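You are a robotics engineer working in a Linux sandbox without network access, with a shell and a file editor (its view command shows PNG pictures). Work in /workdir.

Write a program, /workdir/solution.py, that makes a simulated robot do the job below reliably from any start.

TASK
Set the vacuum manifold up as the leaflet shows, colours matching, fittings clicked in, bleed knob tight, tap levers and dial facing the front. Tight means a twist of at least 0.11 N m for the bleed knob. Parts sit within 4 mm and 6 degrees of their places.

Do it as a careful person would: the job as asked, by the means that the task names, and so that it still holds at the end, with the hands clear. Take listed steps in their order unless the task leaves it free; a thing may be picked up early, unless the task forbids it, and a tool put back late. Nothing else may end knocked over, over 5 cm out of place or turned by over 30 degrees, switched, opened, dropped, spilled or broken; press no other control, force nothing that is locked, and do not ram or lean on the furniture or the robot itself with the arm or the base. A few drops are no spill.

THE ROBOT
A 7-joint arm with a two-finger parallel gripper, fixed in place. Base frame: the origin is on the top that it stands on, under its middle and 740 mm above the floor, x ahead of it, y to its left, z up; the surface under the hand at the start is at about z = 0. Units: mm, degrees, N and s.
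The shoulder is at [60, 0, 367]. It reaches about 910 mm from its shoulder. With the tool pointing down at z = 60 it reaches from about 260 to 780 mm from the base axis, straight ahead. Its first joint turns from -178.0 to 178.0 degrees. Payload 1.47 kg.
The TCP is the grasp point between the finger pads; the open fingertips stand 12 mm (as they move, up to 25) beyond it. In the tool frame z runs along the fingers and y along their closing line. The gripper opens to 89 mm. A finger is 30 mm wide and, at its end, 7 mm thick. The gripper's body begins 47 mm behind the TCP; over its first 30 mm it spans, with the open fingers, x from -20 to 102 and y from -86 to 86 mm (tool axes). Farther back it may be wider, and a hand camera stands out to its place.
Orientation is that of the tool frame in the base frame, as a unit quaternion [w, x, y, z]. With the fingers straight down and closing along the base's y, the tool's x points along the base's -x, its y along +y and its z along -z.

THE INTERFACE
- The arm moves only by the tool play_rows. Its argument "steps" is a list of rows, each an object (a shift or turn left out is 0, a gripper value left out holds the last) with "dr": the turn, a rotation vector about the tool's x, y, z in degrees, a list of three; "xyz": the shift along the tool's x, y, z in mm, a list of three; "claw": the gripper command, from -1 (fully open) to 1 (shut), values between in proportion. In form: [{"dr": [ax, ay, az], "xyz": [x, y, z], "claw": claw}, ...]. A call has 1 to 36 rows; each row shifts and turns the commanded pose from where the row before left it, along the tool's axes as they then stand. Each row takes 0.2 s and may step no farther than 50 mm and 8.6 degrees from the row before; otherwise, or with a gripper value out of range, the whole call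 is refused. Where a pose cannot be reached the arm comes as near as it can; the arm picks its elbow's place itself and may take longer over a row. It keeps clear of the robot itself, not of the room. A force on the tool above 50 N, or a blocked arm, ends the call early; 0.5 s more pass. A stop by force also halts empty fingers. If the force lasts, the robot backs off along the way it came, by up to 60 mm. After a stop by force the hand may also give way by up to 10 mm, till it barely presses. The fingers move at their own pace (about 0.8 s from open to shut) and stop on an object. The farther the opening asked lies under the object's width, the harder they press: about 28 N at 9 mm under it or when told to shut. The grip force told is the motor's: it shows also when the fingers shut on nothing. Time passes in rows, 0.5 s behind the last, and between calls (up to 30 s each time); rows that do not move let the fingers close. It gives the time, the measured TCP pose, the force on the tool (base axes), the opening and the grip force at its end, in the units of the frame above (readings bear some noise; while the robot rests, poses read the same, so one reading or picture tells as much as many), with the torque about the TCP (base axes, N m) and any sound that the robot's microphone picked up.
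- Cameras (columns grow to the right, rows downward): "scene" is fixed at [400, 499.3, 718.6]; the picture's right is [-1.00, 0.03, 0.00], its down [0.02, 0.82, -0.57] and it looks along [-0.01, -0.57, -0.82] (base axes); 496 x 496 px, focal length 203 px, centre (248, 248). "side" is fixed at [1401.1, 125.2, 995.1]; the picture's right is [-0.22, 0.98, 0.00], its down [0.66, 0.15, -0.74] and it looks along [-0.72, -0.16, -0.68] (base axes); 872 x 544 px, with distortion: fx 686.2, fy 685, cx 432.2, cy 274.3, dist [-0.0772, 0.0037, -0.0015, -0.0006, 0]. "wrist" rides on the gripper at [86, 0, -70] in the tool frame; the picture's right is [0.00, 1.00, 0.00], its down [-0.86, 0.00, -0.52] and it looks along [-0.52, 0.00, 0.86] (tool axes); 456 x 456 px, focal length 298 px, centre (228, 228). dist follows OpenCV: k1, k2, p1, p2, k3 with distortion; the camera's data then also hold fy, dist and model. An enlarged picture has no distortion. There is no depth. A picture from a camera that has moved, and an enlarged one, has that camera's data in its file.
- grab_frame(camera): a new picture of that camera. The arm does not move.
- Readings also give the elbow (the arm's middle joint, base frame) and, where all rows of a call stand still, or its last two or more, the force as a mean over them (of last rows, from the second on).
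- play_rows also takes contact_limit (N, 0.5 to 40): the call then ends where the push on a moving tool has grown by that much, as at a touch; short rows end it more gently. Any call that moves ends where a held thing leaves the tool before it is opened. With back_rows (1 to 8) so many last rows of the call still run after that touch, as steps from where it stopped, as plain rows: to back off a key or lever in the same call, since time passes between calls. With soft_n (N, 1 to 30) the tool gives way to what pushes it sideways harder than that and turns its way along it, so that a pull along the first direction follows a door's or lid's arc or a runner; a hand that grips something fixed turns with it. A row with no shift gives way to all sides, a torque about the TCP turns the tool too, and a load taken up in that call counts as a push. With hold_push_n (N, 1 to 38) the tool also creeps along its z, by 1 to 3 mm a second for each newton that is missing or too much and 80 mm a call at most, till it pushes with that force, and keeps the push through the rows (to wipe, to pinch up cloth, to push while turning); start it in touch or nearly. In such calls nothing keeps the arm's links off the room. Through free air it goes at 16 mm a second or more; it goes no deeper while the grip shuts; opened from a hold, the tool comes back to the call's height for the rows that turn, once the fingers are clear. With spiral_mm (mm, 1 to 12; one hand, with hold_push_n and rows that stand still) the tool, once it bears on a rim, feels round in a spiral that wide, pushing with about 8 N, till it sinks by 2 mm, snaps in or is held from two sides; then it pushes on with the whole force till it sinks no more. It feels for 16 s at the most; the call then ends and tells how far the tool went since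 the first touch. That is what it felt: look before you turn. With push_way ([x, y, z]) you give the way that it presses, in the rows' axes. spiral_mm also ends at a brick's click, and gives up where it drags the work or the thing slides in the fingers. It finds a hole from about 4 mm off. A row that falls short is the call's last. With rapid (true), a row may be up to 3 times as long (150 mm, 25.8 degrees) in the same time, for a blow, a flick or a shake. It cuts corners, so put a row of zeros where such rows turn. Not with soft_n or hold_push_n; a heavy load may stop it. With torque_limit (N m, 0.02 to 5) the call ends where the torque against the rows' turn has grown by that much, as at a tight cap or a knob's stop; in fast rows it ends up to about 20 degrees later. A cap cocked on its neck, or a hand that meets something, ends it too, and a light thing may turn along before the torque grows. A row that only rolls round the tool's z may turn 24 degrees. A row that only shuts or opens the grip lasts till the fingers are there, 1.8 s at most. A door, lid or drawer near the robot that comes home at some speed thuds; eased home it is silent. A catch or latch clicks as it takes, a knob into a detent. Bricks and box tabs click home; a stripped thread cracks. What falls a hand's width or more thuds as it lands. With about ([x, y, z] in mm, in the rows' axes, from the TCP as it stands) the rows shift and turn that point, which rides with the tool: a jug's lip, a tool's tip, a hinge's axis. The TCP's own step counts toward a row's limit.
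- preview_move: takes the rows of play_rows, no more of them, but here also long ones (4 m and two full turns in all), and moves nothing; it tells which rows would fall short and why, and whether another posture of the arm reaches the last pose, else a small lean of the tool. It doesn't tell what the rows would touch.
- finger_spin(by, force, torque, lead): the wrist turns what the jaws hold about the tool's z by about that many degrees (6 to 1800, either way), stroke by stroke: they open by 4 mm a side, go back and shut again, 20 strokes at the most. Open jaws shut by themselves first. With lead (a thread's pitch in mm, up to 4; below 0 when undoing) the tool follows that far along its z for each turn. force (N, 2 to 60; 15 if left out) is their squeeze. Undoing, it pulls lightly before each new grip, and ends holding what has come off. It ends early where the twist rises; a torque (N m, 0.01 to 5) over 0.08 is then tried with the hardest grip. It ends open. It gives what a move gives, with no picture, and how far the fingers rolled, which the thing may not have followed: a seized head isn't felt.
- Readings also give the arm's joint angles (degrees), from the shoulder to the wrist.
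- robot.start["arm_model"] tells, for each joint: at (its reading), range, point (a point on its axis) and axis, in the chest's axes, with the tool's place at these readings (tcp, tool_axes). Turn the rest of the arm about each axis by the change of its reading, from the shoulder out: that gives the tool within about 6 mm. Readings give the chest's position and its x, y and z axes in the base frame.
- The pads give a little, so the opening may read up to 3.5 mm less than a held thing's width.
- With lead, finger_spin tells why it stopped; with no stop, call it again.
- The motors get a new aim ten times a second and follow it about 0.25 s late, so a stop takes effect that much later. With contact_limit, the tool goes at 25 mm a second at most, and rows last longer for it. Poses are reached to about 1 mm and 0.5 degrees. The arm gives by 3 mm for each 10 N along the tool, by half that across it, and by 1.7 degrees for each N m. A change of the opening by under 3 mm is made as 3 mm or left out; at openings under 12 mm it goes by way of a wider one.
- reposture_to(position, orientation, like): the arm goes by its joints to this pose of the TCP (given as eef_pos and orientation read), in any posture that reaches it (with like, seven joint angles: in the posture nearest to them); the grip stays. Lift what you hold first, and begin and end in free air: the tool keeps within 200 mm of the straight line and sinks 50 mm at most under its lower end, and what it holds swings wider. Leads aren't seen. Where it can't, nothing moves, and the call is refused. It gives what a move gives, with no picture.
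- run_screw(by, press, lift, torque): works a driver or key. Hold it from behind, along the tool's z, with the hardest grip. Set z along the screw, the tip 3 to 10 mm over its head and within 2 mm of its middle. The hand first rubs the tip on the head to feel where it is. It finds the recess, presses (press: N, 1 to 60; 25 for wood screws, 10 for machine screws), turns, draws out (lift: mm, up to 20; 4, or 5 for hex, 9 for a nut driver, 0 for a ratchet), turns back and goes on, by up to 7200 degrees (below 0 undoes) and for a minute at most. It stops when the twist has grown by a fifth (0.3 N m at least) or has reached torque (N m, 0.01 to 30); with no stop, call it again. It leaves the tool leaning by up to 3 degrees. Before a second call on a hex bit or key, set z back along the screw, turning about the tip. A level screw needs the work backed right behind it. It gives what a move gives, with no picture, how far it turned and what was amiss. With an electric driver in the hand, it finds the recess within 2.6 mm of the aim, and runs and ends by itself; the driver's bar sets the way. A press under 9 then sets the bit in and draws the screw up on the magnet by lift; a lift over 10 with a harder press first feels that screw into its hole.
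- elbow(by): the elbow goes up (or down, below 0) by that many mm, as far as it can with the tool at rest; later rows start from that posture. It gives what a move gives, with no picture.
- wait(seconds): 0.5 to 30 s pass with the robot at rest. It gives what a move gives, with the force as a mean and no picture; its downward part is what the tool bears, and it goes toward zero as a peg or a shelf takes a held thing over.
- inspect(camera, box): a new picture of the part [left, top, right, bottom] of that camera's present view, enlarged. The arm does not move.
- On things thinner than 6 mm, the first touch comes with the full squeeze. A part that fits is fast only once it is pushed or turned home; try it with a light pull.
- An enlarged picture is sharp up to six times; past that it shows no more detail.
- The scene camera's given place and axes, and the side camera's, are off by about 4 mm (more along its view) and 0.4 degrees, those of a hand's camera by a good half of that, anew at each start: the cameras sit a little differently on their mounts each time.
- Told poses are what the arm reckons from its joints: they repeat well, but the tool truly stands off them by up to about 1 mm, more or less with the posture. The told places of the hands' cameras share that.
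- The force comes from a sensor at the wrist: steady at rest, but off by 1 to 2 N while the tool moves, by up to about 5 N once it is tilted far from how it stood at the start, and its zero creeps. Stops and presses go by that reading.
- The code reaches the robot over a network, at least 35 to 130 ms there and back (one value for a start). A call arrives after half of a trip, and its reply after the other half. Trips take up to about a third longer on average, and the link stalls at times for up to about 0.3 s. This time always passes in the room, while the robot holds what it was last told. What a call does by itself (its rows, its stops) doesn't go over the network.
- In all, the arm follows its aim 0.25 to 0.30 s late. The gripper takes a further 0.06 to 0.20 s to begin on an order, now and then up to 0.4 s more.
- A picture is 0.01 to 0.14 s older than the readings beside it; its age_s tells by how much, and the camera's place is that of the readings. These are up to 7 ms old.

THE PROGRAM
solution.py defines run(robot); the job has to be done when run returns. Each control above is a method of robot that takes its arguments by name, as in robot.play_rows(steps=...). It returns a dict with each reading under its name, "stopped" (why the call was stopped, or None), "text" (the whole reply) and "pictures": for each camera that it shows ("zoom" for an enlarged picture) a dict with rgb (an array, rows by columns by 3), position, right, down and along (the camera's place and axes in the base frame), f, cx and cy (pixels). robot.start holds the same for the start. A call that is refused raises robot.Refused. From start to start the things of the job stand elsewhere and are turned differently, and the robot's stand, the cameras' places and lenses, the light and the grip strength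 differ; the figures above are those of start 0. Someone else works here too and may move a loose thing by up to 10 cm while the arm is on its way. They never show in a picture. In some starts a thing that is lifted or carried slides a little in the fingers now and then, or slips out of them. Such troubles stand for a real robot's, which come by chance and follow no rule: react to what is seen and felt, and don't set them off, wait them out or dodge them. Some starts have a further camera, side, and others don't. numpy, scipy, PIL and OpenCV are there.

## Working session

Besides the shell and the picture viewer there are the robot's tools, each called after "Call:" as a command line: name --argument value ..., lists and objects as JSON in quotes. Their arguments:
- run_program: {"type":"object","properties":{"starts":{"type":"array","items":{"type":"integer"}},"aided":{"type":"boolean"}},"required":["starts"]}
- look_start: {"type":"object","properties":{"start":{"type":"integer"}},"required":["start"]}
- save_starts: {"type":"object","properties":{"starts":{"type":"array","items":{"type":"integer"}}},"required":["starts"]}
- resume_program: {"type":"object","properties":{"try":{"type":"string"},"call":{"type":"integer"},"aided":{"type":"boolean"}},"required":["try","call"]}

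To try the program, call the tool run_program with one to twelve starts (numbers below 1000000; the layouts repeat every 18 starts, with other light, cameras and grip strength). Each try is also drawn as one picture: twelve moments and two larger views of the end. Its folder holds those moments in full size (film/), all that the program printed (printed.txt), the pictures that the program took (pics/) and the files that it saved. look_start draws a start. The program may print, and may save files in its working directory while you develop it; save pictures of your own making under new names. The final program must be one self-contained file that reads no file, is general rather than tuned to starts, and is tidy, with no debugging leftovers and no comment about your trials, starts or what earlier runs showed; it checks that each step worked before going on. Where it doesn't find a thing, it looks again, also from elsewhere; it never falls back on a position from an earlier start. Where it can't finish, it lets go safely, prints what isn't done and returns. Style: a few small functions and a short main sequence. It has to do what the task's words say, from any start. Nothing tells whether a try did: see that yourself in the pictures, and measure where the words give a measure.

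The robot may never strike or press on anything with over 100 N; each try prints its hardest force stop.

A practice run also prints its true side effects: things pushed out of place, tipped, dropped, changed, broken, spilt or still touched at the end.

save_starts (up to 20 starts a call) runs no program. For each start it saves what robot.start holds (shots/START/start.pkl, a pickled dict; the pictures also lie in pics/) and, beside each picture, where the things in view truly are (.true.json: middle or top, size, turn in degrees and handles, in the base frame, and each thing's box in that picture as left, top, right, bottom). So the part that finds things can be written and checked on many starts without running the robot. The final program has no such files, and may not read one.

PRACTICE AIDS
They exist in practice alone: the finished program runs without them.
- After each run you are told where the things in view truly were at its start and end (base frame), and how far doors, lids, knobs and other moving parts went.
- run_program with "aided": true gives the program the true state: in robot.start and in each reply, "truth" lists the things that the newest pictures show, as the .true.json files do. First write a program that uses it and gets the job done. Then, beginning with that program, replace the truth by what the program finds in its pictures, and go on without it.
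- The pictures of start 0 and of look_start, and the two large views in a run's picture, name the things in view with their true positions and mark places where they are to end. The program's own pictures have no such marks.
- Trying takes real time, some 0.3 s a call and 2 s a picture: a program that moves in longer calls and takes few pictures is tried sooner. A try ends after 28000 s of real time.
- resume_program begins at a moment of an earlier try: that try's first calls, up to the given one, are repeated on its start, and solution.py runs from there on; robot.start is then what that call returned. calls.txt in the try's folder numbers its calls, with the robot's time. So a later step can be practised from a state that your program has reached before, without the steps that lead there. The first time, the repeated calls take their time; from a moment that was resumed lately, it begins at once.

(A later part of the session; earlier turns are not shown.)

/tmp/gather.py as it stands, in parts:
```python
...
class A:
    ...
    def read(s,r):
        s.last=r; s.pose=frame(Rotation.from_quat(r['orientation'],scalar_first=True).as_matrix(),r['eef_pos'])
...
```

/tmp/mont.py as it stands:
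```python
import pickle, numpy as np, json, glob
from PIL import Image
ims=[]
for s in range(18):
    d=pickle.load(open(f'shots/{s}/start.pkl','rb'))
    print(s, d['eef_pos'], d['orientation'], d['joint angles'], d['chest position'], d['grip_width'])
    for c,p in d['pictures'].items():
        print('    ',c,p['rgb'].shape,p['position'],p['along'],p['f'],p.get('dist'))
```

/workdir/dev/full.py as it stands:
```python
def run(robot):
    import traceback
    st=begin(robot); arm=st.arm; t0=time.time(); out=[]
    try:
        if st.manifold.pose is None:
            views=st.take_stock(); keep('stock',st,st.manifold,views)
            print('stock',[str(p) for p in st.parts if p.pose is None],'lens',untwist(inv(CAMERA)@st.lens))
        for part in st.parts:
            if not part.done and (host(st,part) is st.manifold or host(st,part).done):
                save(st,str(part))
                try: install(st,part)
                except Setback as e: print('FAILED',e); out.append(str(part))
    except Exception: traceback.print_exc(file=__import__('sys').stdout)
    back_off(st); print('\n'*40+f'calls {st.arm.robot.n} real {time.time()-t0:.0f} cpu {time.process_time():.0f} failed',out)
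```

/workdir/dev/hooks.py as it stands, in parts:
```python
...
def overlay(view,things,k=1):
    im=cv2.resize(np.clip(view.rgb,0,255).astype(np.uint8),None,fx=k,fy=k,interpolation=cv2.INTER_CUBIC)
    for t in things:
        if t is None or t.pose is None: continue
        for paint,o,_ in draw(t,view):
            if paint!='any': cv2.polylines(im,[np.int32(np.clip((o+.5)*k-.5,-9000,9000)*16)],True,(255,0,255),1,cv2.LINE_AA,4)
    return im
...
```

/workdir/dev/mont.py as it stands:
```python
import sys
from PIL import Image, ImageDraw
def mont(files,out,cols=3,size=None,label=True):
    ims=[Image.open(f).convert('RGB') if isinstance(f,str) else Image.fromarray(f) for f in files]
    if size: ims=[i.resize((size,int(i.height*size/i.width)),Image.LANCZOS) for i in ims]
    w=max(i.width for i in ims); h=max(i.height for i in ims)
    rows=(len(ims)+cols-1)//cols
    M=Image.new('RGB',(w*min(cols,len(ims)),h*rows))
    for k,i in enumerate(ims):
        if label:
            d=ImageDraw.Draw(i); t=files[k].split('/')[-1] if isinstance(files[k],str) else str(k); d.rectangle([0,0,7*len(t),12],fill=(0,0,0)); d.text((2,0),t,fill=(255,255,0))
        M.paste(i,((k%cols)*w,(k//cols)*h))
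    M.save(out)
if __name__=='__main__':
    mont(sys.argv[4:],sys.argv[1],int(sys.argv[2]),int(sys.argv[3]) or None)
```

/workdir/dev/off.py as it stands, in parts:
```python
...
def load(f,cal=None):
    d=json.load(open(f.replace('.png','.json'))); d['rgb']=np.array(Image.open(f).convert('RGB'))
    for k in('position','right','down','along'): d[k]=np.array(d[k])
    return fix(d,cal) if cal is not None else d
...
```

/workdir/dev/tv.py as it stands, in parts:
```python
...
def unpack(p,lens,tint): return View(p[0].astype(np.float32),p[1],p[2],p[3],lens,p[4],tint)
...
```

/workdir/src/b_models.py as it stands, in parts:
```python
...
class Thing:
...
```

Call:
run_program --starts '[9,10,15,17]'

```text
start 9: the program ran to its end; ended at 1088 s after 897 calls; force stops 0; side effects: none; picture: runs/029_start9/film.png
truly, at the start (base frame, mm): vial carrier middle [65.0, 320.0, 38.0], turned 103.0 degrees; manifold lid middle [168.0, 248.0, 22.0], turned 89.0 degrees; red vial middle [430.0, 356.0, 30.0], turned -109.0 degrees; yellow vial middle [661.0, 449.0, 30.0], turned 155.0 degrees; green vial middle [487.0, 354.0, 30.0], turned -31.0 degrees; blue vial middle [501.0, 96.0, 30.0], turned 64.0 degrees; red tap middle [612.0, 295.0, 28.0], turned 0.0 degrees; red cartridge middle [714.0, 206.0, 9.0], turned 66.0 degrees; yellow tap middle [611.0, 243.0, 28.0], turned 0.0 degrees; yellow cartridge middle [703.0, 268.0, 9.0], turned -94.0 degrees; green tap middle [611.0, 191.0, 28.0], turned 0.0 degrees; green cartridge middle [373.0, 99.0, 9.0], turned 1.0 degrees; blue tap middle [610.0, 139.0, 28.0], turned 0.0 degrees; blue cartridge middle [757.0, 169.0, 9.0], turned -77.0 degrees; brass hose nipple middle [236.0, 123.0,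 8.0], turned 139.0 degrees; small dial gauge middle [458.0, 23.0, 11.0], turned -45.0 degrees
truly, at the end (base frame, mm): vial carrier middle [349.0, 283.0, 55.0], turned -180.0 degrees; manifold lid middle [350.0, 282.0, 99.0], turned 0.0 degrees; red vial middle [430.0, 356.0, 30.0], turned -109.0 degrees; yellow vial middle [314.0, 283.0, 51.0], turned 23.0 degrees; green vial middle [385.0, 283.0, 51.0], turned -144.0 degrees; blue vial middle [429.0, 284.0, 51.0], turned 25.0 degrees; red tap middle [612.0, 295.0, 28.0], turned 0.0 degrees; red cartridge middle [714.0, 206.0, 9.0], turned 66.0 degrees; yellow tap middle [611.0, 243.0, 28.0], turned 0.0 degrees; yellow cartridge middle [703.0, 268.0, 9.0], turned -94.0 degrees; green tap middle [611.0, 191.0, 28.0], turned 0.0 degrees; green cartridge middle [373.0, 99.0, 9.0], turned 1.0 degrees; blue tap middle [610.0, 139.0, 28.0], turned 0.0 degrees; blue cartridge middle [757.0, 169.0, 9.0], turned -77.0 degrees; brass hose nipple middle [236.0, 123.0, 8.0], turned 139.0 degrees; small dial gauge middle [458.0, 23.0, 11.0], turned -45.0 degrees
.2 26.5] F [-0.1 -0.1 -0.2] w 18.5 row 4: touch
    soft [-0.1 -2.3 13.6] F [-0.1  0.   0.1] w 18.5 
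    seen [ -0.9  -0.4  10.2  -0.    0.  178.9] lik 0.09 2
  host carrier [-0.9  0.7 -0.5] lik 0.66 2
blue vial #692 direct slants 0 0 w 18.6 32.6 lik 0.75
    held 0.53 firm [-0.1 -1.2  0.3] 0.75 slid [-0.2 -1.   0.8] 0.75 lik 0.85
    down [-1.  -0.9 24.8] F [-0.1 -1.1  0. ] w 17.5 row 4: touch
    soft [-0.6 -0.9 -0.9] F [ 0.1 -0.4  0.7] w 17.5 
    seen [-0.4  1.2 11.3  0.8 -0.3 46.9] lik 0.81 2
  host manifold [0.7 0.1 0.2] lik 0.73 2
lid #731 DETOUR slants 30 30 w 58 72 lik 0.85
lid: the lid has moved
  host manifold [-0.   0.5 -0.5] lik 0.65 2
lid #754 DETOUR slants 30 30 w 58 72 lik 0.82
    held 0.06 firm [-0.8 -1.  -0.1] 0.14 slid [-3.9  0.2  0.4] 0.47 lik 0.44
  host manifold [-0.  -0.1  0. ] lik 0.64 2
lid #790 direct slants 0 0 w 58 72 lik 0.89
lid: the fingers are 34.8 mm apart and do not hold the lid
  host manifold [-1.  -0.2  0.4] lik 0.72 2
lid #826 direct slants 0 0 w 58 72 lik 0.78
    held 0.32 firm [-1.8 -1.2 -0. ] 0.69 slid [-3.  -1.3  0.7] 0.92 lik 0.82
    down [-0.1  1.  19. ] F [ 0.  -0.1 -2. ] w 58.0 row 4: touch
    soft [ 0.8 -0.1 16.3] F [-0.2  0.1 -1.7] w 58.0 
    down [-0.5 -1.1 10.6] F [ 0.  -1.3 -2.3] w 58.0 row 6: touch
    soft [-1.3 -2.   0. ] F [ 0.   0.3 -1.5] w 58.0 
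    seen [-1.2 -1.  -1.2  0.1  0.1 -0. ] lik 0.93 2
  host manifold [-1.   0.7  0.1] lik 0.72 2
knob #876 direct slants 0 0 w 28 42 lik 0.81
    held 0.10 firm [-0.7 -0.9 -0. ] 0.24 slid [-6.5  3.6  1.7] 0.46 lik 0.73
    down [ 1.7 -0.6  8.2] F [ 1.3 -1.9  0.2] w 27.5 row 4: touch
    felt [ 1.6 -0.5  8.2] F [-0.7 -2.7  1.5] w 27.5 row 12: touch
Traceback (most recent call last):
  File "solution.py", line 1551, in run
    try: install(st,part)
         ~~~~~~~^^^^^^^^^
  File "solution.py", line 1449, in install
    tighten(station, part)
    ~~~~~~~^^^^^^^^^^^^^^^
  File "solution.py", line 1406, in tighten
    pose = knob.pose @ from_above(station, knob, (0, 0, 18), 42, (90, 270), (-20, 20))
                       ~~~~~~~~~~^^^^^^^^^^^^^^^^^^^^^^^^^^^^^^^^^^^^^^^^^^^^^^^^^^^^^
  File "solution.py", line 1358, in from_above
    options += [(gap - abs(first[6] - station.arm.joints[6]) / 200, tool)] * (gap > 0.5)
               ~~~~~~~~~~~~~~~~~~~~~~~~~~~~~~~~~~~~~~~~~~~~~~~~~~~~~~~~~~~~^~~~~~~~~~~~~
TypeError: can't multiply sequence by non-int of type 'numpy.bool'








































calls 897 real 1130 cpu 183 failed ['red vial']

start 10: the program ran to its end; ended at 573 s after 425 calls; force stops 0; side effects: none; picture: runs/029_start10/film.png
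truly, at the start (base frame, mm): vial carrier middle [95.0, 314.0, 38.0], turned 86.0 degrees; manifold lid middle [209.0, 236.0, 22.0], turned 90.0 degrees; red vial middle [377.0, 379.0, 30.0], turned -71.0 degrees; yellow vial middle [624.0, 375.0, 30.0], turned -143.0 degrees; green vial middle [511.0, 389.0, 30.0], turned -71.0 degrees; blue vial middle [618.0, -4.0, 30.0], turned -177.0 degrees; red tap middle [650.0, 311.0, 28.0], turned 0.0 degrees; red cartridge middle [557.0, 112.0, 9.0], turned 107.0 degrees; yellow tap middle [650.0, 259.0, 28.0], turned 0.0 degrees; yellow cartridge middle [697.0, 376.0, 9.0], turned -157.0 degrees; green tap middle [650.0, 207.0, 28.0], turned 0.0 degrees; green cartridge middle [690.0, 127.0, 9.0], turned 120.0 degrees; blue tap middle [650.0, 155.0, 28.0], turned 0.0 degrees; blue cartridge middle [440.0, 381.0, 9.0], turned 156.0 degrees; brass hose nipple middle [518.0, 345.0, 8.0], turned 149.0 degrees; small dial gauge middle [647.0, 93.0, 11.0], turned 68.0 degrees
truly, at the end (base frame, mm): vial carrier middle [399.0, 282.0, 55.0], turned 180.0 degrees; manifold lid middle [400.0, 282.0, 99.0], turned 0.0 degrees; red vial middle [479.0, 282.0, 51.0], turned 73.0 degrees; yellow vial middle [436.0, 282.0, 51.0], turned 158.0 degrees; green vial middle [363.0, 283.0, 51.0], turned -34.0 degrees; blue vial middle [319.0, 283.0, 51.0], turned -109.0 degrees; red tap middle [650.0, 311.0, 28.0], turned 0.0 degrees; red cartridge middle [557.0, 112.0, 9.0], turned 107.0 degrees; yellow tap middle [650.0, 259.0, 28.0], turned 0.0 degrees; yellow cartridge middle [697.0, 376.0, 9.0], turned -157.0 degrees; green tap middle [650.0, 207.0, 28.0], turned 0.0 degrees; green cartridge middle [690.0, 127.0, 9.0], turned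 120.0 degrees; blue tap middle [650.0, 155.0, 28.0], turned 0.0 degrees; blue cartridge middle [440.0, 381.0, 9.0], turned 156.0 degrees; brass hose nipple middle [518.0, 345.0, 8.0], turned 149.0 degrees; small dial gauge middle [647.0, 93.0, 11.0], turned 68.0 degrees
llow vial #202 direct slants 0 0 w 18.6 32.6 lik 0.91
    held 0.23 firm [-0.   0.2 -0. ] 0.40 slid [-7.1 10.9  4.7] 0.44 lik 0.67
    down [1.  0.7 0.6] F [0.4 0.9 0.5] w 17.2 row 10: touch
    seen [  -1.5   -0.6    4.5    1.7    0.4 -152.8] lik 0.68 2
  host carrier [-0.3 -0.2 -0. ] lik 0.71 2
green vial #245 direct slants 0 0 w 18.6 32.6 lik 0.78
    held 0.24 firm [-0.4 -0.1 -0. ] 0.48 slid [-11.2  14.3   6.5] 0.42 lik 0.75
    down [ 0.   0.5 24.8] F [0.8 0.4 0.1] w 18.4 row 4: touch
    soft [0.4 0.2 1.5] F [0.5 0.9 0.7] w 18.4 
    seen [  0.5  -1.    5.3   0.    0.  -45.6] lik 0.07 2
  host carrier [-0.2 -0.   0.1] lik 0.68 2
blue vial #288 direct slants 0 0 w 18.6 32.6 lik 0.85
    held 0.37 firm [-0.4 -0.1 -0. ] 0.40 slid [-9.1 12.8  6.6] 0.61 lik 0.74
    down [-0.6 -0.4  1.5] F [0.7 0.6 0.9] w 17.6 row 10: touch
    seen [  0.2  -0.4   3.   -1.   -0.2 -43.1] lik 0.79 2
  host manifold [0.1 0.5 0.1] lik 0.72 2
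lid #326 DETOUR slants 8 8 w 58 66 lik 0.87
    held 0.28 firm [-0.1 -0.   0. ] 0.30 slid [-1.8  1.1  0. ] 0.29 lik 0.71
  host manifold [-0.1 -0.2 -0.1] lik 0.75 2
lid #363 direct slants 0 0 w 58 72 lik 0.93
    held 0.31 firm [ 0.  -0.1 -0. ] 0.32 slid [-0.8  0.4 -0.1] 0.33 lik 0.75
    down [ 0.5 -0.2 16.9] F [ 0.7  0.5 -2.5] w 58.0 row 4: touch
    soft [ 0.  -0.6  0.2] F [ 0.5  0.3 -1.8] w 58.0 
    seen [ 0.   0.9 -0.9 -0.  -0.5  0.3] lik 0.95 2
  host manifold [ 0.2 -0.4 -0. ] lik 0.72 2
knob #404 direct slants 0 0 w 28 42 lik 0.78
    held 0.17 firm [ 0.3  0.1 -0. ] 0.18 slid [-6.   5.2  2.7] 0.35 lik 0.65
    down [-0.4 -0.1  6.9] F [ 1.6  1.1 -2.3] w 26.8 row 4: touch
    felt [-0.3 -0.1  6.9] F [ 3.1  0.9 -0.9] w 26.8 row 19: touch
Traceback (most recent call last):
  File "solution.py", line 1551, in run
    try: install(st,part)
         ~~~~~~~^^^^^^^^^
  File "solution.py", line 1449, in install
    tighten(station, part)
    ~~~~~~~^^^^^^^^^^^^^^^
  File "solution.py", line 1406, in tighten
    pose = knob.pose @ from_above(station, knob, (0, 0, 18), 42, (90, 270), (-20, 20))
                       ~~~~~~~~~~^^^^^^^^^^^^^^^^^^^^^^^^^^^^^^^^^^^^^^^^^^^^^^^^^^^^^
  File "solution.py", line 1358, in from_above
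    options += [(gap - abs(first[6] - station.arm.joints[6]) / 200, tool)] * (gap > 0.5)
               ~~~~~~~~~~~~~~~~~~~~~~~~~~~~~~~~~~~~~~~~~~~~~~~~~~~~~~~~~~~~^~~~~~~~~~~~~
TypeError: can't multiply sequence by non-int of type 'numpy.bool'








































calls 425 real 545 cpu 86 failed []

start 15: the program ran to its end; ended at 467 s after 345 calls; force stops 0; side effects: none; picture: runs/029_start15/film.png
truly, at the start (base frame, mm): vial carrier middle [54.0, 411.0, 38.0], turned 89.0 degrees; manifold lid middle [138.0, 341.0, 22.0], turned 87.0 degrees; red vial middle [755.0, 295.0, 30.0], turned 122.0 degrees; yellow vial middle [241.0, 123.0, 30.0], turned 51.0 degrees; green vial middle [374.0, 406.0, 30.0], turned -43.0 degrees; blue vial middle [537.0, 119.0, 30.0], turned 70.0 degrees; red tap middle [594.0, 371.0, 28.0], turned -2.0 degrees; red cartridge middle [736.0, 163.0, 9.0], turned -25.0 degrees; yellow tap middle [592.0, 319.0, 28.0], turned -2.0 degrees; yellow cartridge middle [634.0, 291.0, 8.0], turned 170.0 degrees; green tap middle [591.0, 267.0, 28.0], turned -2.0 degrees; green cartridge middle [705.0, 397.0, 9.0], turned 99.0 degrees; blue tap middle [589.0, 215.0, 28.0], turned -2.0 degrees; blue cartridge middle [708.0, 322.0, 9.0], turned -105.0 degrees; brass hose nipple middle [294.0, 154.0, 8.0], turned -85.0 degrees; small dial gauge middle [441.0, 86.0, 11.0], turned 157.0 degrees
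truly, at the end (base frame, mm): vial carrier middle [351.0, 331.0, 55.0], turned 0.0 degrees; manifold lid middle [351.0, 332.0, 99.0], turned 0.0 degrees; red vial middle [271.0, 332.0, 51.0], turned -125.0 degrees; yellow vial middle [316.0, 330.0, 51.0], turned 66.0 degrees; green vial middle [388.0, 331.0, 51.0], turned 165.0 degrees; blue vial middle [432.0, 331.0, 51.0], turned 146.0 degrees; red tap middle [594.0, 371.0, 28.0], turned -2.0 degrees; red cartridge middle [736.0, 163.0, 9.0], turned -25.0 degrees; yellow tap middle [592.0, 319.0, 28.0], turned -2.0 degrees; yellow cartridge middle [634.0, 291.0, 8.0], turned 170.0 degrees; green tap middle [591.0, 267.0, 28.0], turned -2.0 degrees; green cartridge middle [705.0, 397.0, 9.0], turned 99.0 degrees; blue tap middle [589.0, 215.0, 28.0], turned -2.0 degrees; blue cartridge middle [708.0, 322.0, 9.0], turned -105.0 degrees; brass hose nipple middle [294.0, 154.0, 8.0], turned -85.0 degrees; small dial gauge middle [441.0, 86.0, 11.0], turned 157.0 degrees
1] lik 0.87 2
yellow vial #137 direct slants 15 15 w 18.6 32.6 lik 0.93
yellow vial: there is no clear way to go
  host carrier [0.  0.  0.1] lik 0.86 2
yellow vial #155 direct slants 15 15 w 18.6 32.6 lik 0.93
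    held 0.83 firm [-0. -0.  0.] 0.82 slid [ 3.3 -5.3 -3.9] 0.82 lik 0.85
    down [ 0.4  0.  25.9] F [ 0.   0.  -0.3] w 17.6 row 4: touch
    soft [ 0.5 -1.1  1.2] F [-0.8 -2.7  1.6] w 17.6 
    seen [  0.6  -1.3   2.6   0.5   0.5 -60.1] lik 0.75 2
  host carrier [ 0.5 -0.6  0.2] lik 0.85 2
green vial #201 direct slants 0 0 w 18.6 32.6 lik 0.90
    held 0.71 firm [-0.  -0.3  0.1] 0.75 slid [-0.2 -0.1  0.2] 0.74 lik 0.88
    down [ 0.1 -0.4  0.6] F [-0.1 -0.3  0.5] w 18.0 row 10: touch
    seen [  0.5  -0.    5.5  -0.    0.  121.5] lik 0.09 2
  host carrier [ 0.1 -0.3  0. ] lik 0.83 2
blue vial #242 direct slants 0 0 w 18.6 32.6 lik 0.90
    held 0.66 firm [-0.2 -0.5  0.1] 0.81 slid [ 0.1 -0.9  0. ] 0.81 lik 0.88
    down [ 0.1  0.6 26.4] F [ 0.2 -0.2 -0.5] w 17.6 row 4: touch
    soft [-0.1  0.5  0.5] F [-1.  -0.5  2. ] w 17.6 
    seen [  1.   -0.4   5.8   0.2  -1.2 -16.6] lik 0.81 2
  host manifold [-0.2 -0.1 -0. ] lik 0.80 2
lid #282 direct slants 0 0 w 58 72 lik 0.92
    held 0.73 firm [ 1.3 -0.5 -0. ] 0.92 slid [ 1.5 -0.7  0. ] 0.92 lik 0.95
    down [ 0.3 -0.1 -0.2] F [-0.3 -0.1 -2.5] w 58.0 row 8: touch
    seen [ 1.2 -0.  -0.3 -0.1  0.1 -0. ] lik 0.97 2
  host manifold [ 0.2 -0.1  0. ] lik 0.82 2
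knob #321 direct slants 0 0 w 28 42 lik 0.82
    held 0.30 firm [-0.4  0.3 -0. ] 0.33 slid [-3.7  3.9  0.8] 0.50 lik 0.87
    down [-1.  -0.3  6.9] F [-0.3  0.  -0.2] w 28.0 row 4: touch
    felt [-1.  -0.3  6.9] F [ 2.1  1.4 -1.6] w 28.0 row 22: touch
Traceback (most recent call last):
  File "solution.py", line 1551, in run
    try: install(st,part)
         ~~~~~~~^^^^^^^^^
  File "solution.py", line 1449, in install
    tighten(station, part)
    ~~~~~~~^^^^^^^^^^^^^^^
  File "solution.py", line 1406, in tighten
    pose = knob.pose @ from_above(station, knob, (0, 0, 18), 42, (90, 270), (-20, 20))
                       ~~~~~~~~~~^^^^^^^^^^^^^^^^^^^^^^^^^^^^^^^^^^^^^^^^^^^^^^^^^^^^^
  File "solution.py", line 1358, in from_above
    options += [(gap - abs(first[6] - station.arm.joints[6]) / 200, tool)] * (gap > 0.5)
               ~~~~~~~~~~~~~~~~~~~~~~~~~~~~~~~~~~~~~~~~~~~~~~~~~~~~~~~~~~~~^~~~~~~~~~~~~
TypeError: can't multiply sequence by non-int of type 'numpy.bool'








































calls 345 real 445 cpu 66 failed []

start 17: the program ran to its end; ended at 1525 s after 2085 calls; force stops 0; side effects: none; picture: runs/029_start17/film.png
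truly, at the start (base frame, mm): vial carrier middle [-8.0, 308.0, 38.0], turned 93.0 degrees; manifold lid middle [116.0, 297.0, 22.0], turned 90.0 degrees; red vial middle [571.0, 132.0, 30.0], turned 34.0 degrees; yellow vial middle [581.0, 485.0, 30.0], turned 129.0 degrees; green vial middle [399.0, 194.0, 30.0], turned 20.0 degrees; blue vial middle [498.0, 66.0, 30.0], turned 17.0 degrees; red tap middle [536.0, 356.0, 28.0], turned 1.0 degrees; red cartridge middle [652.0, 231.0, 9.0], turned -93.0 degrees; yellow tap middle [537.0, 304.0, 28.0], turned 1.0 degrees; yellow cartridge middle [658.0, 432.0, 9.0], turned 0.0 degrees; green tap middle [538.0, 252.0, 28.0], turned 1.0 degrees; green cartridge middle [697.0, 275.0, 9.0], turned -178.0 degrees; blue tap middle [539.0, 200.0, 28.0], turned 1.0 degrees; blue cartridge middle [438.0, 103.0, 9.0], turned 87.0 degrees; brass hose nipple middle [262.0, 422.0, 8.0], turned -77.0 degrees; small dial gauge middle [326.0, 146.0, 11.0], turned 57.0 degrees
truly, at the end (base frame, mm): vial carrier middle [300.0, 332.0, 55.0], turned 0.0 degrees; manifold lid middle [302.0, 331.0, 99.0], turned 0.0 degrees; red vial middle [220.0, 333.0, 51.0], turned 134.0 degrees; yellow vial middle [263.0, 332.0, 51.0], turned -151.0 degrees; green vial middle [336.0, 332.0, 51.0], turned -2.0 degrees; blue vial middle [380.0, 331.0, 51.0], turned 103.0 degrees; red tap middle [536.0, 356.0, 28.0], turned 1.0 degrees; red cartridge middle [652.0, 231.0, 9.0], turned -93.0 degrees; yellow tap middle [537.0, 304.0, 28.0], turned 1.0 degrees; yellow cartridge middle [658.0, 432.0, 9.0], turned 0.0 degrees; green tap middle [538.0, 252.0, 28.0], turned 1.0 degrees; green cartridge middle [697.0, 275.0, 9.0], turned -178.0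 degrees; blue tap middle [539.0, 200.0, 28.0], turned 1.0 degrees; blue cartridge middle [438.0, 103.0, 9.0], turned 87.0 degrees; brass hose nipple middle [262.0, 422.0, 8.0], turned -77.0 degrees; small dial gauge middle [326.0, 146.0, 11.0], turned 57.0 degrees
own [-0.1 -0.5  0.2] F [0.1 0.2 0.6] w 18.5 row 10: touch
    seen [ -0.4   0.1   5.7  -0.   -0.  -74.4] lik 0.10 2
  host carrier [ 0.1 -0.  -0. ] lik 0.87 2
blue vial #649 direct slants 0 0 w 18.6 32.6 lik 0.89
    held 0.63 firm [ 0.2 -0.4  0.1] 0.75 slid [ 0.3 -0.4  0.3] 0.75 lik 0.87
    down [ 0.9  0.3 24.4] F [0.2 0.2 0.3] w 17.6 row 4: touch
    soft [ 0.2 -0.5 22.9] F [ 0.3  0.2 -0.1] w 17.6 
    seen [-1.7 -0.3  6.1  0.6  1.3 19.7] lik 0.78 2
  host manifold [-0.4 -0.3  0. ] lik 0.78 2
lid #688 direct slants 0 0 w 58 72 lik 0.85
    held 0.30 firm [-0.5 -0.3  0. ] 0.36 slid [ 1.1  2.2 11.6] 0.91 lik 0.49
    down [-1.5 -1.3 14.1] F [-1.2  0.6 -2.7] w 58.1 row 5: touch
    soft [-0.6  1.4 13.6] F [-1.8 -2.2  2.9] w 12.3 
lid: the fingers are 12.3 mm apart and do not hold the lid
  host manifold [ 0.5  0.5 -0.1] lik 0.80 2
lid: the lid is nowhere to be seen
  host manifold [-0.3 -0.3  0.1] lik 0.78 2
lid: the lid is nowhere to be seen
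  host manifold [ 0.5  0.1 -0.1] lik 0.80 2
lid: the lid is nowhere to be seen
  host manifold [-0.1  0.   0. ] lik 0.79 2
lid: the lid is nowhere to be seen
  host manifold [ 0.1 -0.  -0. ] lik 0.79 2
lid: the lid is nowhere to be seen
  host manifold [-0.3  0.  -0. ] lik 0.79 2
lid: the lid is nowhere to be seen
FAILED the lid is not in
  host manifold [ 0.4  0.  -0. ] lik 0.78 2
knob: the fingers cannot get at the knob
  host manifold [-0.2 -0.2 -0. ] lik 0.80 2
knob #2064 direct slants 0 0 w 28 42 lik 0.88
    held 0.20 firm [-1.3 -0.8  0. ] 0.32 slid [-5.1  3.4  1. ] 0.51 lik 0.89
    down [ 0.4 -0.7  7.8] F [-0.5  0.9  0. ] w 26.8 row 4: touch
    felt [ 0.4 -0.5  7.8] F [ 1.2  2.2 -1.2] w 27.3 row 22: touch
Traceback (most recent call last):
  File "solution.py", line 1551, in run
    try: install(st,part)
         ~~~~~~~^^^^^^^^^
  File "solution.py", line 1449, in install
    tighten(station, part)
    ~~~~~~~^^^^^^^^^^^^^^^
  File "solution.py", line 1406, in tighten
    pose = knob.pose @ from_above(station, knob, (0, 0, 18), 42, (90, 270), (-20, 20))
                       ~~~~~~~~~~^^^^^^^^^^^^^^^^^^^^^^^^^^^^^^^^^^^^^^^^^^^^^^^^^^^^^
  File "solution.py", line 1358, in from_above
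    options += [(gap - abs(first[6] - station.arm.joints[6]) / 200, tool)] * (gap > 0.5)
               ~~~~~~~~~~~~~~~~~~~~~~~~~~~~~~~~~~~~~~~~~~~~~~~~~~~~~~~~~~~~^~~~~~~~~~~~~
TypeError: can't multiply sequence by non-int of type 'numpy.bool'








































calls 2085 real 1849 cpu 392 failed ['lid']
```

```bash
cd /workdir; for s in 9 17; do echo == $s; grep -v '^$' runs/029_start$s/printed.txt | cut -c1-150 | head -75; done
```

```text
== 9
stock ['red vial', 'green vial'] lens [-0.42  4.41  2.18  0.34  0.11 -0.  ]
  host manifold [ 1.2  0.1 -0. ] lik 0.84 2
carrier #63 direct slants 0 0 w 16 30 lik 0.63
    held 0.08 firm [ 0.1  0.1 -0. ] 0.08 slid [4.6 1.9 9.9] 0.70 lik 0.34
    down [ 0.5  0.8 84. ] F [ 0.  -0.1 -0.9] w 13.5 row 2: touch
    soft [ 1.7  0.1 80. ] F [ 0.2  0.  -0.1] w 13.5 
    down [ 0.8  1.3 81.7] F [ 0.1 -0.9  0.1] w 13.5 row 2: touch
    soft [ 0.   0.6 81.1] F [-0.1 -0.2 -0.1] w 13.5 
    down [ 0.6 -0.6 83. ] F [ 0.3 -0.2 -1.2] w 13.5 row 2: touch
    soft [ 1.4 -1.3 79.5] F [ 0.4 -0.1 -0.5] w 13.5 
    down [ 1.3  1.2 82.6] F [ 0.  -0.7 -0.4] w 13.5 row 2: touch
    soft [ 1.5  1.  80. ] F [-0.1 -0.7  0.3] w 13.5 
    down [-1.2 -0.3 82. ] F [0.4 0.  0.3] w 13.5 row 2: touch
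    soft [-0.7 -1.6 79.5] F [-0.2 -0.4  0.7] w 13.5 
    down [ 2.1 -0.9 83. ] F [-1.9 -0.4  0.2] w 13.5 row 2: touch
    soft [ 1.4 -1.7 79.2] F [ 0.2 -0.7 -0.3] w 13.5 
    down [ 0.   1.5 82. ] F [-0.1  0.2 -0.5] w 13.5 row 2: touch
    soft [ 0.6  1.2 79.9] F [0.1 0.  0.3] w 13.5 
    down [ 0.5 -2.4 81.7] F [ 0.2 -0.2 -1.1] w 13.5 row 2: touch
    soft [ 1.  -2.  79.1] F [ 0.2 -0.3  0.5] w 13.5 
    down [ 2.1  1.1 84. ] F [-0.1 -0.1 -1.2] w 13.5 row 1: touch
    soft [ 1.6  0.4 79.6] F [ 0.3 -0.1 -0.2] w 13.5 
    down [-0.4  1.  81.6] F [ 0.  -0.2 -0.2] w 13.5 row 2: touch
    soft [-1.1  0.1 80.5] F [-0.1 -0.1  0.1] w 13.5 
    down [ 1.5 -3.7 81.6] F [-1.  -0.5  0. ] w 13.5 row 2: touch
    soft [ 1.6 -4.  78.8] F [0.4 0.  0.1] w 13.5 
    down [ 1.9  3.3 82.1] F [ 0.2 -0.1 -0.8] w 13.5 row 2: touch
    soft [ 0.4  2.6 80.3] F [ 0.5  0.  -0.6] w 13.5 
    down [-0.9 -1.  80.7] F [-0.2 -0.6  0.2] w 13.5 row 2: touch
    soft [-0.9 -1.9 78.7] F [ 0.2 -0.5 -0.1] w 13.5 
carrier: the carrier does not go in
  host manifold [-1.1 -0.6 -0. ] lik 0.82 2
carrier #340 direct slants 0 0 w 16 30 lik 0.71
    held 0.42 firm [-0.5 -0.3  0. ] 0.57 slid [-0.7 -0.4 -3.9] 0.69 lik 0.49
    down [ 0.2 -0.2 -0. ] F [ 0.2  0.3 -0.6] w 14.0 row 10: touch
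    seen [ 0.4  0.5  0.8  0.  -0.1  0.1] lik 0.61 2
  host carrier [ 0.1 -0.8 -0.2] lik 0.58 2
red vial: the fingers cannot get at the red vial
  host carrier [0.5 0.4 0.3] lik 0.69 2
red vial: the fingers cannot get at the red vial
  host carrier [ 0.2 -0.3 -0.1] lik 0.68 2
red vial: the fingers cannot get at the red vial
  host carrier [-0.   0.2  0.1] lik 0.69 2
red vial: the fingers cannot get at the red vial
  host carrier [-0.1  0.2  0.1] lik 0.65 2
red vial: the fingers cannot get at the red vial
  host carrier [-0.2 -0.3 -0.1] lik 0.69 2
red vial: the fingers cannot get at the red vial
  host carrier [-0.1  0.2  0.1] lik 0.70 2
red vial: the fingers cannot get at the red vial
FAILED the red vial is not in
  host carrier [-0.1  1.1  0.2] lik 0.70 2
yellow vial #546 direct slants 8 8 w 18.6 32.6 lik 0.72
    held 0.26 firm [-1.8 -1.3  0.1] 0.70 slid [ 2.1 -6.9 -1. ] 0.84 lik 0.78
    down [ 0.5 -0.1 -1.5] F [-0.3  0.1  0.9] w 17.2 row 10: touch
    seen [  0.5   0.1   4.7  -0.5  -0.2 -43.7] lik 0.71 2
  host carrier [-0.3  0.2 -0.3] lik 0.52 2
green vial #647 direct slants 0 0 w 18.6 32.6 lik 0.70
    held 0.28 firm [-0.1 -1.2  0.3] 0.61 slid [-0.3 -0.8  0.9] 0.61 lik 0.80
    down [ 0.5 -0.2 26.5] F [-0.1 -0.1 -0.2] w 18.5 row 4: touch
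    soft [-0.1 -2.3 13.6] F [-0.1  0.   0.1] w 18.5 
    seen [ -0.9  -0.4  10.2  -0.    0.  178.9] lik 0.09 2
  host carrier [-0.9  0.7 -0.5] lik 0.66 2
blue vial #692 direct slants 0 0 w 18.6 32.6 lik 0.75
    held 0.53 firm [-0.1 -1.2  0.3] 0.75 slid [-0.2 -1.   0.8] 0.75 lik 0.85
    down [-1.  -0.9 24.8] F [-0.1 -1.1  0. ] w 17.5 row 4: touch
    soft [-0.6 -0.9 -0.9] F [ 0.1 -0.4  0.7] w 17.5 
    seen [-0.4  1.2 11.3  0.8 -0.3 46.9] lik 0.81 2
  host manifold [0.7 0.1 0.2] lik 0.73 2
lid #731 DETOUR slants 30 30 w 58 72 lik 0.85
lid: the lid has moved
  host manifold [-0.   0.5 -0.5] lik 0.65 2
lid #754 DETOUR slants 30 30 w 58 72 lik 0.82
    held 0.06 firm [-0.8 -1.  -0.1] 0.14 slid [-3.9  0.2  0.4] 0.47 lik 0.44
  host manifold [-0.  -0.1  0. ] lik 0.64 2
== 17
stock [] lens [-1.19 -2.63  2.43 -0.04 -0.06  0.05]
  host manifold [0.1 0.1 0. ] lik 0.93 2
carrier #63 direct slants 0 0 w 16 30 lik 0.74
    held 0.09 firm [0.4 0.4 0. ] 0.11 slid [ 3.3  4.2 -3. ] 0.50 lik 0.44
carrier: the hand was held up (stopped in row 3: the force on the tool changed by as much as was asked; the commanded pose now lies on the row's line,
  host manifold [-0.   0.1 -0.1] lik 0.89 2
carrier: the carrier is nowhere to be seen
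  host manifold [ 0.2 -0.   0. ] lik 0.93 2
carrier #483 direct slants 0 0 w 16 30 lik 0.83
    held 0.74 firm [ 0.1 -0.3 -0. ] 0.76 slid [ 0.3 -0.5 -0.6] 0.78 lik 0.60
    down [-0.8  0.5 -0.2] F [-0.1 -0.4  0.3] w 14.1 row 10: touch
    seen [-0.8  0.4 -0.3  0.  -0.1  0. ] lik 0.92 2
  host carrier [-0.1  0.1  0. ] lik 0.88 2
red vial #520 direct slants 0 0 w 18.6 32.6 lik 0.88
    held 0.63 firm [-0.1 -0.4  0.1] 0.71 slid [-0.2 -0.3  0.3] 0.72 lik 0.85
    down [0.7 1.  0.4] F [ 0.4 -0.2  0.2] w 18.0 row 10: touch
    seen [   1.1    0.4    6.3    1.4   -0.4 -163.6] lik 0.72 2
  host carrier [ 0.4 -0.  -0.1] lik 0.88 2
yellow vial #565 direct slants 0 0 w 18.6 32.6 lik 0.94
    held 0.70 firm [ 0.2 -0.7  0.2] 0.79 slid [ 5.6 -8.1 -3. ] 0.84 lik 0.84
    down [-0.5 -0.2  0.2] F [ 0.7 -0.2  0.4] w 18.0 row 10: touch
    seen [ -0.6  -0.2   2.7   0.2  -0.1 -16.7] lik 0.79 2
  host carrier [ 0.  -0.1  0.1] lik 0.87 2
green vial #608 direct slants 0 0 w 18.6 32.6 lik 0.90
    held 0.48 firm [ 0.  -0.4  0.1] 0.63 slid [-0.3  0.2  0.6] 0.64 lik 0.82
    down [-0.1 -0.5  0.2] F [0.1 0.2 0.6] w 18.5 row 10: touch
    seen [ -0.4   0.1   5.7  -0.   -0.  -74.4] lik 0.10 2
  host carrier [ 0.1 -0.  -0. ] lik 0.87 2
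blue vial #649 direct slants 0 0 w 18.6 32.6 lik 0.89
    held 0.63 firm [ 0.2 -0.4  0.1] 0.75 slid [ 0.3 -0.4  0.3] 0.75 lik 0.87
    down [ 0.9  0.3 24.4] F [0.2 0.2 0.3] w 17.6 row 4: touch
    soft [ 0.2 -0.5 22.9] F [ 0.3  0.2 -0.1] w 17.6 
    seen [-1.7 -0.3  6.1  0.6  1.3 19.7] lik 0.78 2
  host manifold [-0.4 -0.3  0. ] lik 0.78 2
lid #688 direct slants 0 0 w 58 72 lik 0.85
    held 0.30 firm [-0.5 -0.3  0. ] 0.36 slid [ 1.1  2.2 11.6] 0.91 lik 0.49
    down [-1.5 -1.3 14.1] F [-1.2  0.6 -2.7] w 58.1 row 5: touch
    soft [-0.6  1.4 13.6] F [-1.8 -2.2  2.9] w 12.3 
lid: the fingers are 12.3 mm apart and do not hold the lid
  host manifold [ 0.5  0.5 -0.1] lik 0.80 2
lid: the lid is nowhere to be seen
  host manifold [-0.3 -0.3  0.1] lik 0.78 2
lid: the lid is nowhere to be seen
  host manifold [ 0.5  0.1 -0.1] lik 0.80 2
lid: the lid is nowhere to be seen
  host manifold [-0.1  0.   0. ] lik 0.79 2
lid: the lid is nowhere to be seen
  host manifold [ 0.1 -0.  -0. ] lik 0.79 2
lid: the lid is nowhere to be seen
  host manifold [-0.3  0.  -0. ] lik 0.79 2
lid: the lid is nowhere to be seen
FAILED the lid is not in
  host manifold [ 0.4  0.  -0. ] lik 0.78 2
knob: the fingers cannot get at the knob
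  host manifold [-0.2 -0.2 -0. ] lik 0.80 2
knob #2064 direct slants 0 0 w 28 42 lik 0.88
    held 0.20 firm [-1.3 -0.8  0. ] 0.32 slid [-5.1  3.4  1. ] 0.51 lik 0.89
    down [ 0.4 -0.7  7.8] F [-0.5  0.9  0. ] w 26.8 row 4: touch
    felt [ 0.4 -0.5  7.8] F [ 1.2  2.2 -1.2] w 27.3 row 22: touch
Traceback (most recent call last):
  File "solution.py", line 1551, in run
    try: install(st,part)
         ~~~~~~~^^^^^^^^^
  File "solution.py", line 1449, in install
    tighten(station, part)
    ~~~~~~~^^^^^^^^^^^^^^^
  File "solution.py", line 1406, in tighten
    pose = knob.pose @ from_above(station, knob, (0, 0, 18), 42, (90, 270), (-20, 20))
                       ~~~~~~~~~~^^^^^^^^^^^^^^^^^^^^^^^^^^^^^^^^^^^^^^^^^^^^^^^^^^^^^
  File "solution.py", line 1358, in from_above
    options += [(gap - abs(first[6] - station.arm.joints[6]) / 200, tool)] * (gap > 0.5)
               ~~~~~~~~~~~~~~~~~~~~~~~~~~~~~~~~~~~~~~~~~~~~~~~~~~~~~~~~~~~~^~~~~~~~~~~~~
TypeError: can't multiply sequence by non-int of type 'numpy.bool'
calls 2085 real 1849 cpu 392 failed ['lid']
```

```bash
cd /workdir
ls runs/029_start9 | grep -v '^v' | tr '\n' ' '; echo; ls runs/029_start17 | grep -v '^v' | tr '\n' ' '
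cat > /tmp/t4.py <<'E'
exec(open('/workdir/dev/tv.py').read())
def K(f):
    d=pickle.load(open(f,'rb')); vs=[unpack(p,d['lens'],d['tint']) for p in d['views']]; return d,vs,Thing(d['kind'],d['colour'],d['pose'])
if __name__=='__main__':
    ims=[]
    for f in sys.argv[2:]:
        d,vs,t=K(f)
        for v in vs:
            im=overlay(v,[t]); im=cv2.resize(im,(456,456),interpolation=cv2.INTER_AREA); cv2.putText(im,f.split('start')[1][:-4],(30,12),0,.45,(255,255,0),1); ims.append(im)
    mont(ims,'/tmp/m.png',int(sys.argv[1]),None if int(sys.argv[1])<4 else 380)
E
cp /tmp/t4.py dev/kview.py
rm -f /tmp/m.png; python3 dev/kview.py 4 runs/029_start9/k*_{grip,held}_carrier.pkl runs/029_start17/k*_{grip,held}_carrier.pkl runs/029_start17/k*_{grip,held}_lid.pkl runs/029_start9/k*_held_lid.pkl
```

```text
calls.txt film film.png k0053_stock_manifold.pkl k0058_host_manifold.pkl k0073_grip_carrier.pkl k0079_held_carrier.pkl k0175_host_manifold.pkl k0348_grip_carrier.pkl k0356_held_carrier.pkl k0369_seen_carrier.pkl k0375_host_carrier.pkl k0435_host_carrier.pkl k0452_host_carrier.pkl k0469_host_carrier.pkl k0486_host_carrier.pkl k0503_host_carrier.pkl k0520_host_carrier.pkl k0537_host_carrier.pkl k0555_grip_yellow_vial.pkl k0562_held_yellow_vial.pkl k0574_seen_yellow_vial.pkl k0581_host_carrier.pkl k0654_grip_green_vial.pkl k0661_held_green_vial.pkl k0678_seen_green_vial.pkl k0685_host_carrier.pkl k0699_grip_blue_vial.pkl k0705_held_blue_vial.pkl k0721_seen_blue_vial.pkl k0726_host_manifold.pkl k0745_host_manifold.pkl k0763_grip_lid.pkl k0769_held_lid.pkl k0782_host_manifold.pkl k0808_host_manifold.pkl k0833_grip_lid.pkl k0837_held_lid.pkl k0860_seen_lid.pkl k0868_host_manifold.pkl k0883_grip_knob.pkl k0888_held_knob.pkl pics printed.txt solution.py state_0053_carrier.pkl state_0080_carrier_over.pkl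 state_0357_carrier_over.pkl state_0369_red_vial.pkl state_0532_yellow_vial.pkl state_0563_yellow_vial_over.pkl state_0574_green_vial.pkl state_0662_green_vial_over.pkl state_0678_blue_vial.pkl state_0706_blue_vial_over.pkl state_0721_lid.pkl state_0838_lid_over.pkl state_0860_knob.pkl state_0889_knob_over.pkl 
calls.txt film film.png k0053_stock_manifold.pkl k0058_host_manifold.pkl k0070_grip_carrier.pkl k0074_held_carrier.pkl k0087_host_manifold.pkl k0320_host_manifold.pkl k0490_grip_carrier.pkl k0494_held_carrier.pkl k0508_seen_carrier.pkl k0513_host_carrier.pkl k0530_grip_red_vial.pkl k0536_held_red_vial.pkl k0550_seen_red_vial.pkl k0557_host_carrier.pkl k0574_grip_yellow_vial.pkl k0580_held_yellow_vial.pkl k0594_seen_yellow_vial.pkl k0601_host_carrier.pkl k0616_grip_green_vial.pkl k0621_held_green_vial.pkl k0635_seen_green_vial.pkl k0642_host_carrier.pkl k0659_grip_blue_vial.pkl k0664_held_blue_vial.pkl k0678_seen_blue_vial.pkl k0684_host_manifold.pkl k0696_grip_lid.pkl k0701_held_lid.pkl k0714_host_manifold.pkl k0948_host_manifold.pkl k1167_host_manifold.pkl k1386_host_manifold.pkl k1605_host_manifold.pkl k1824_host_manifold.pkl k2043_host_manifold.pkl k2058_host_manifold.pkl k2071_grip_knob.pkl k2076_held_knob.pkl pics printed.txt solution.py state_0053_carrier.pkl state_0495_carrier_over.pkl state_0508_red_vial.pkl state_0537_red_vial_over.pkl state_0550_yellow_vial.pkl state_0581_yellow_vial_over.pkl state_0594_green_vial.pkl state_0622_green_vial_over.pkl state_0635_blue_vial.pkl state_0665_blue_vial_over.pkl state_0678_lid.pkl state_0702_lid_over.pkl state_2036_knob.pkl state_2077_knob_over.pkl 
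```

View /tmp/m.png

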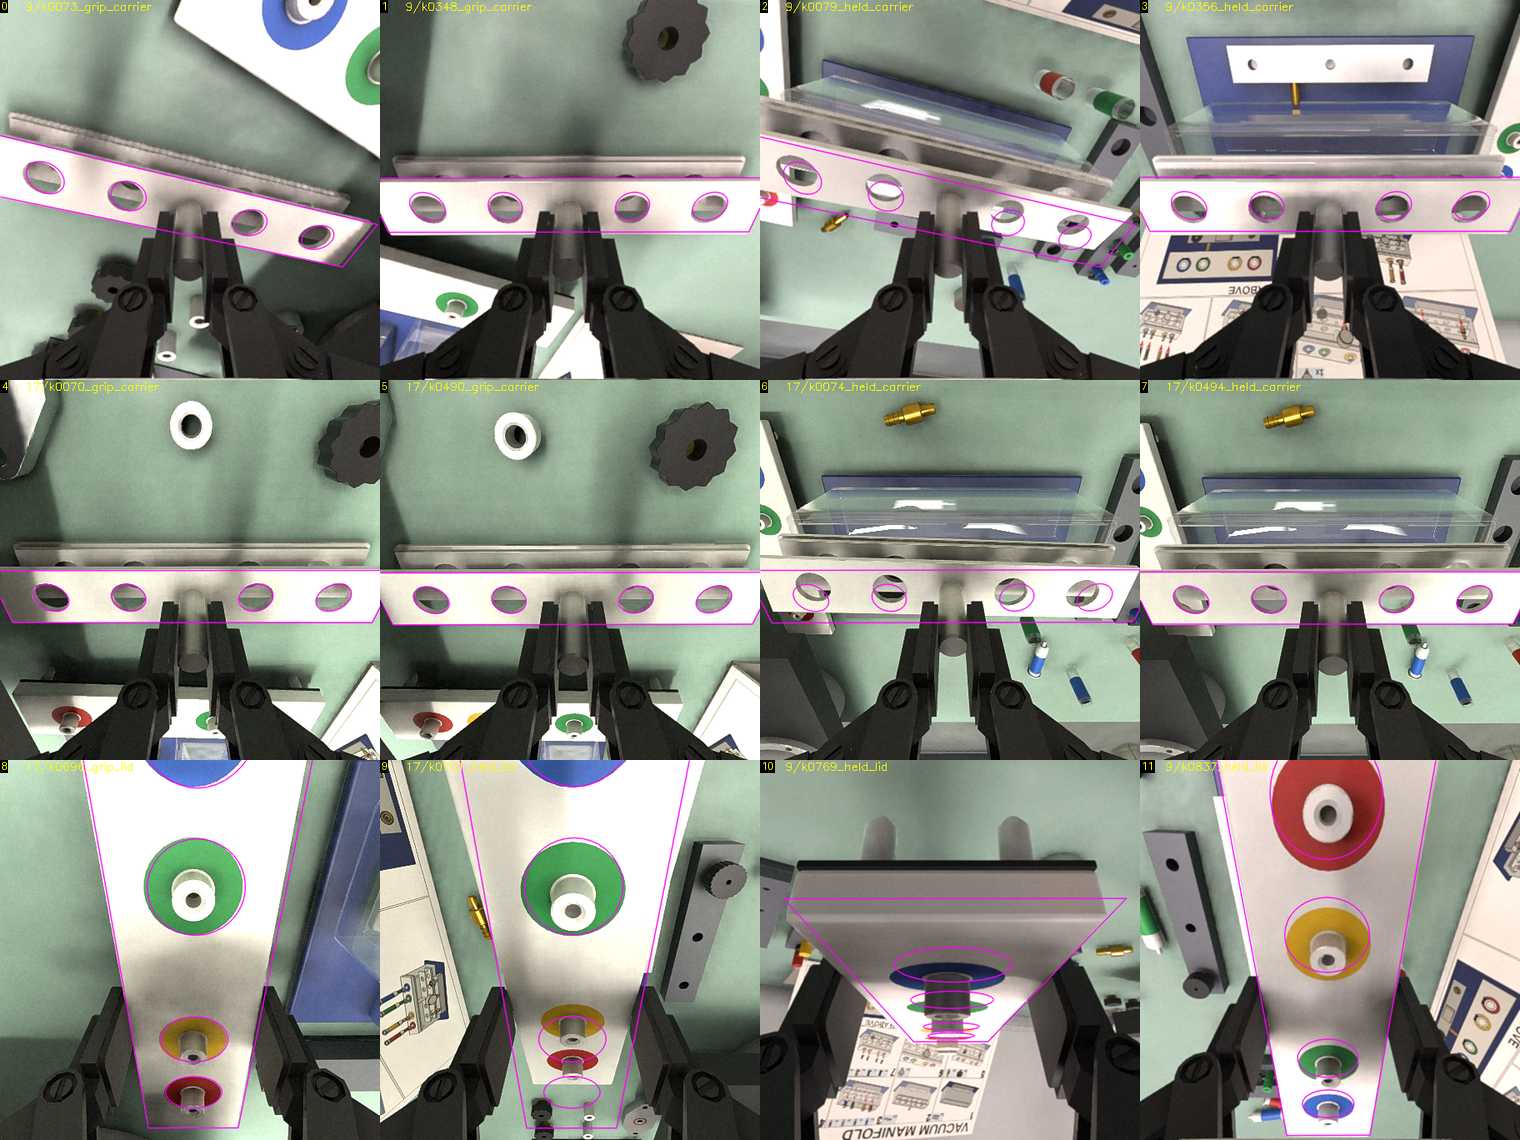

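```bash
cd /workdir; rm -f /tmp/m.png; python3 dev/kview.py 4 $(ls runs/029_start9/k*_{grip,held}_{yellow_vial,knob}.pkl | sort)  $(ls runs/029_start10/k*_{grip,held}_{green_vial,knob}.pkl|sort) $(ls runs/029_start17/k*_{grip,held}_{yellow_vial,knob}.pkl|sort)
```

```text
(no output)
```

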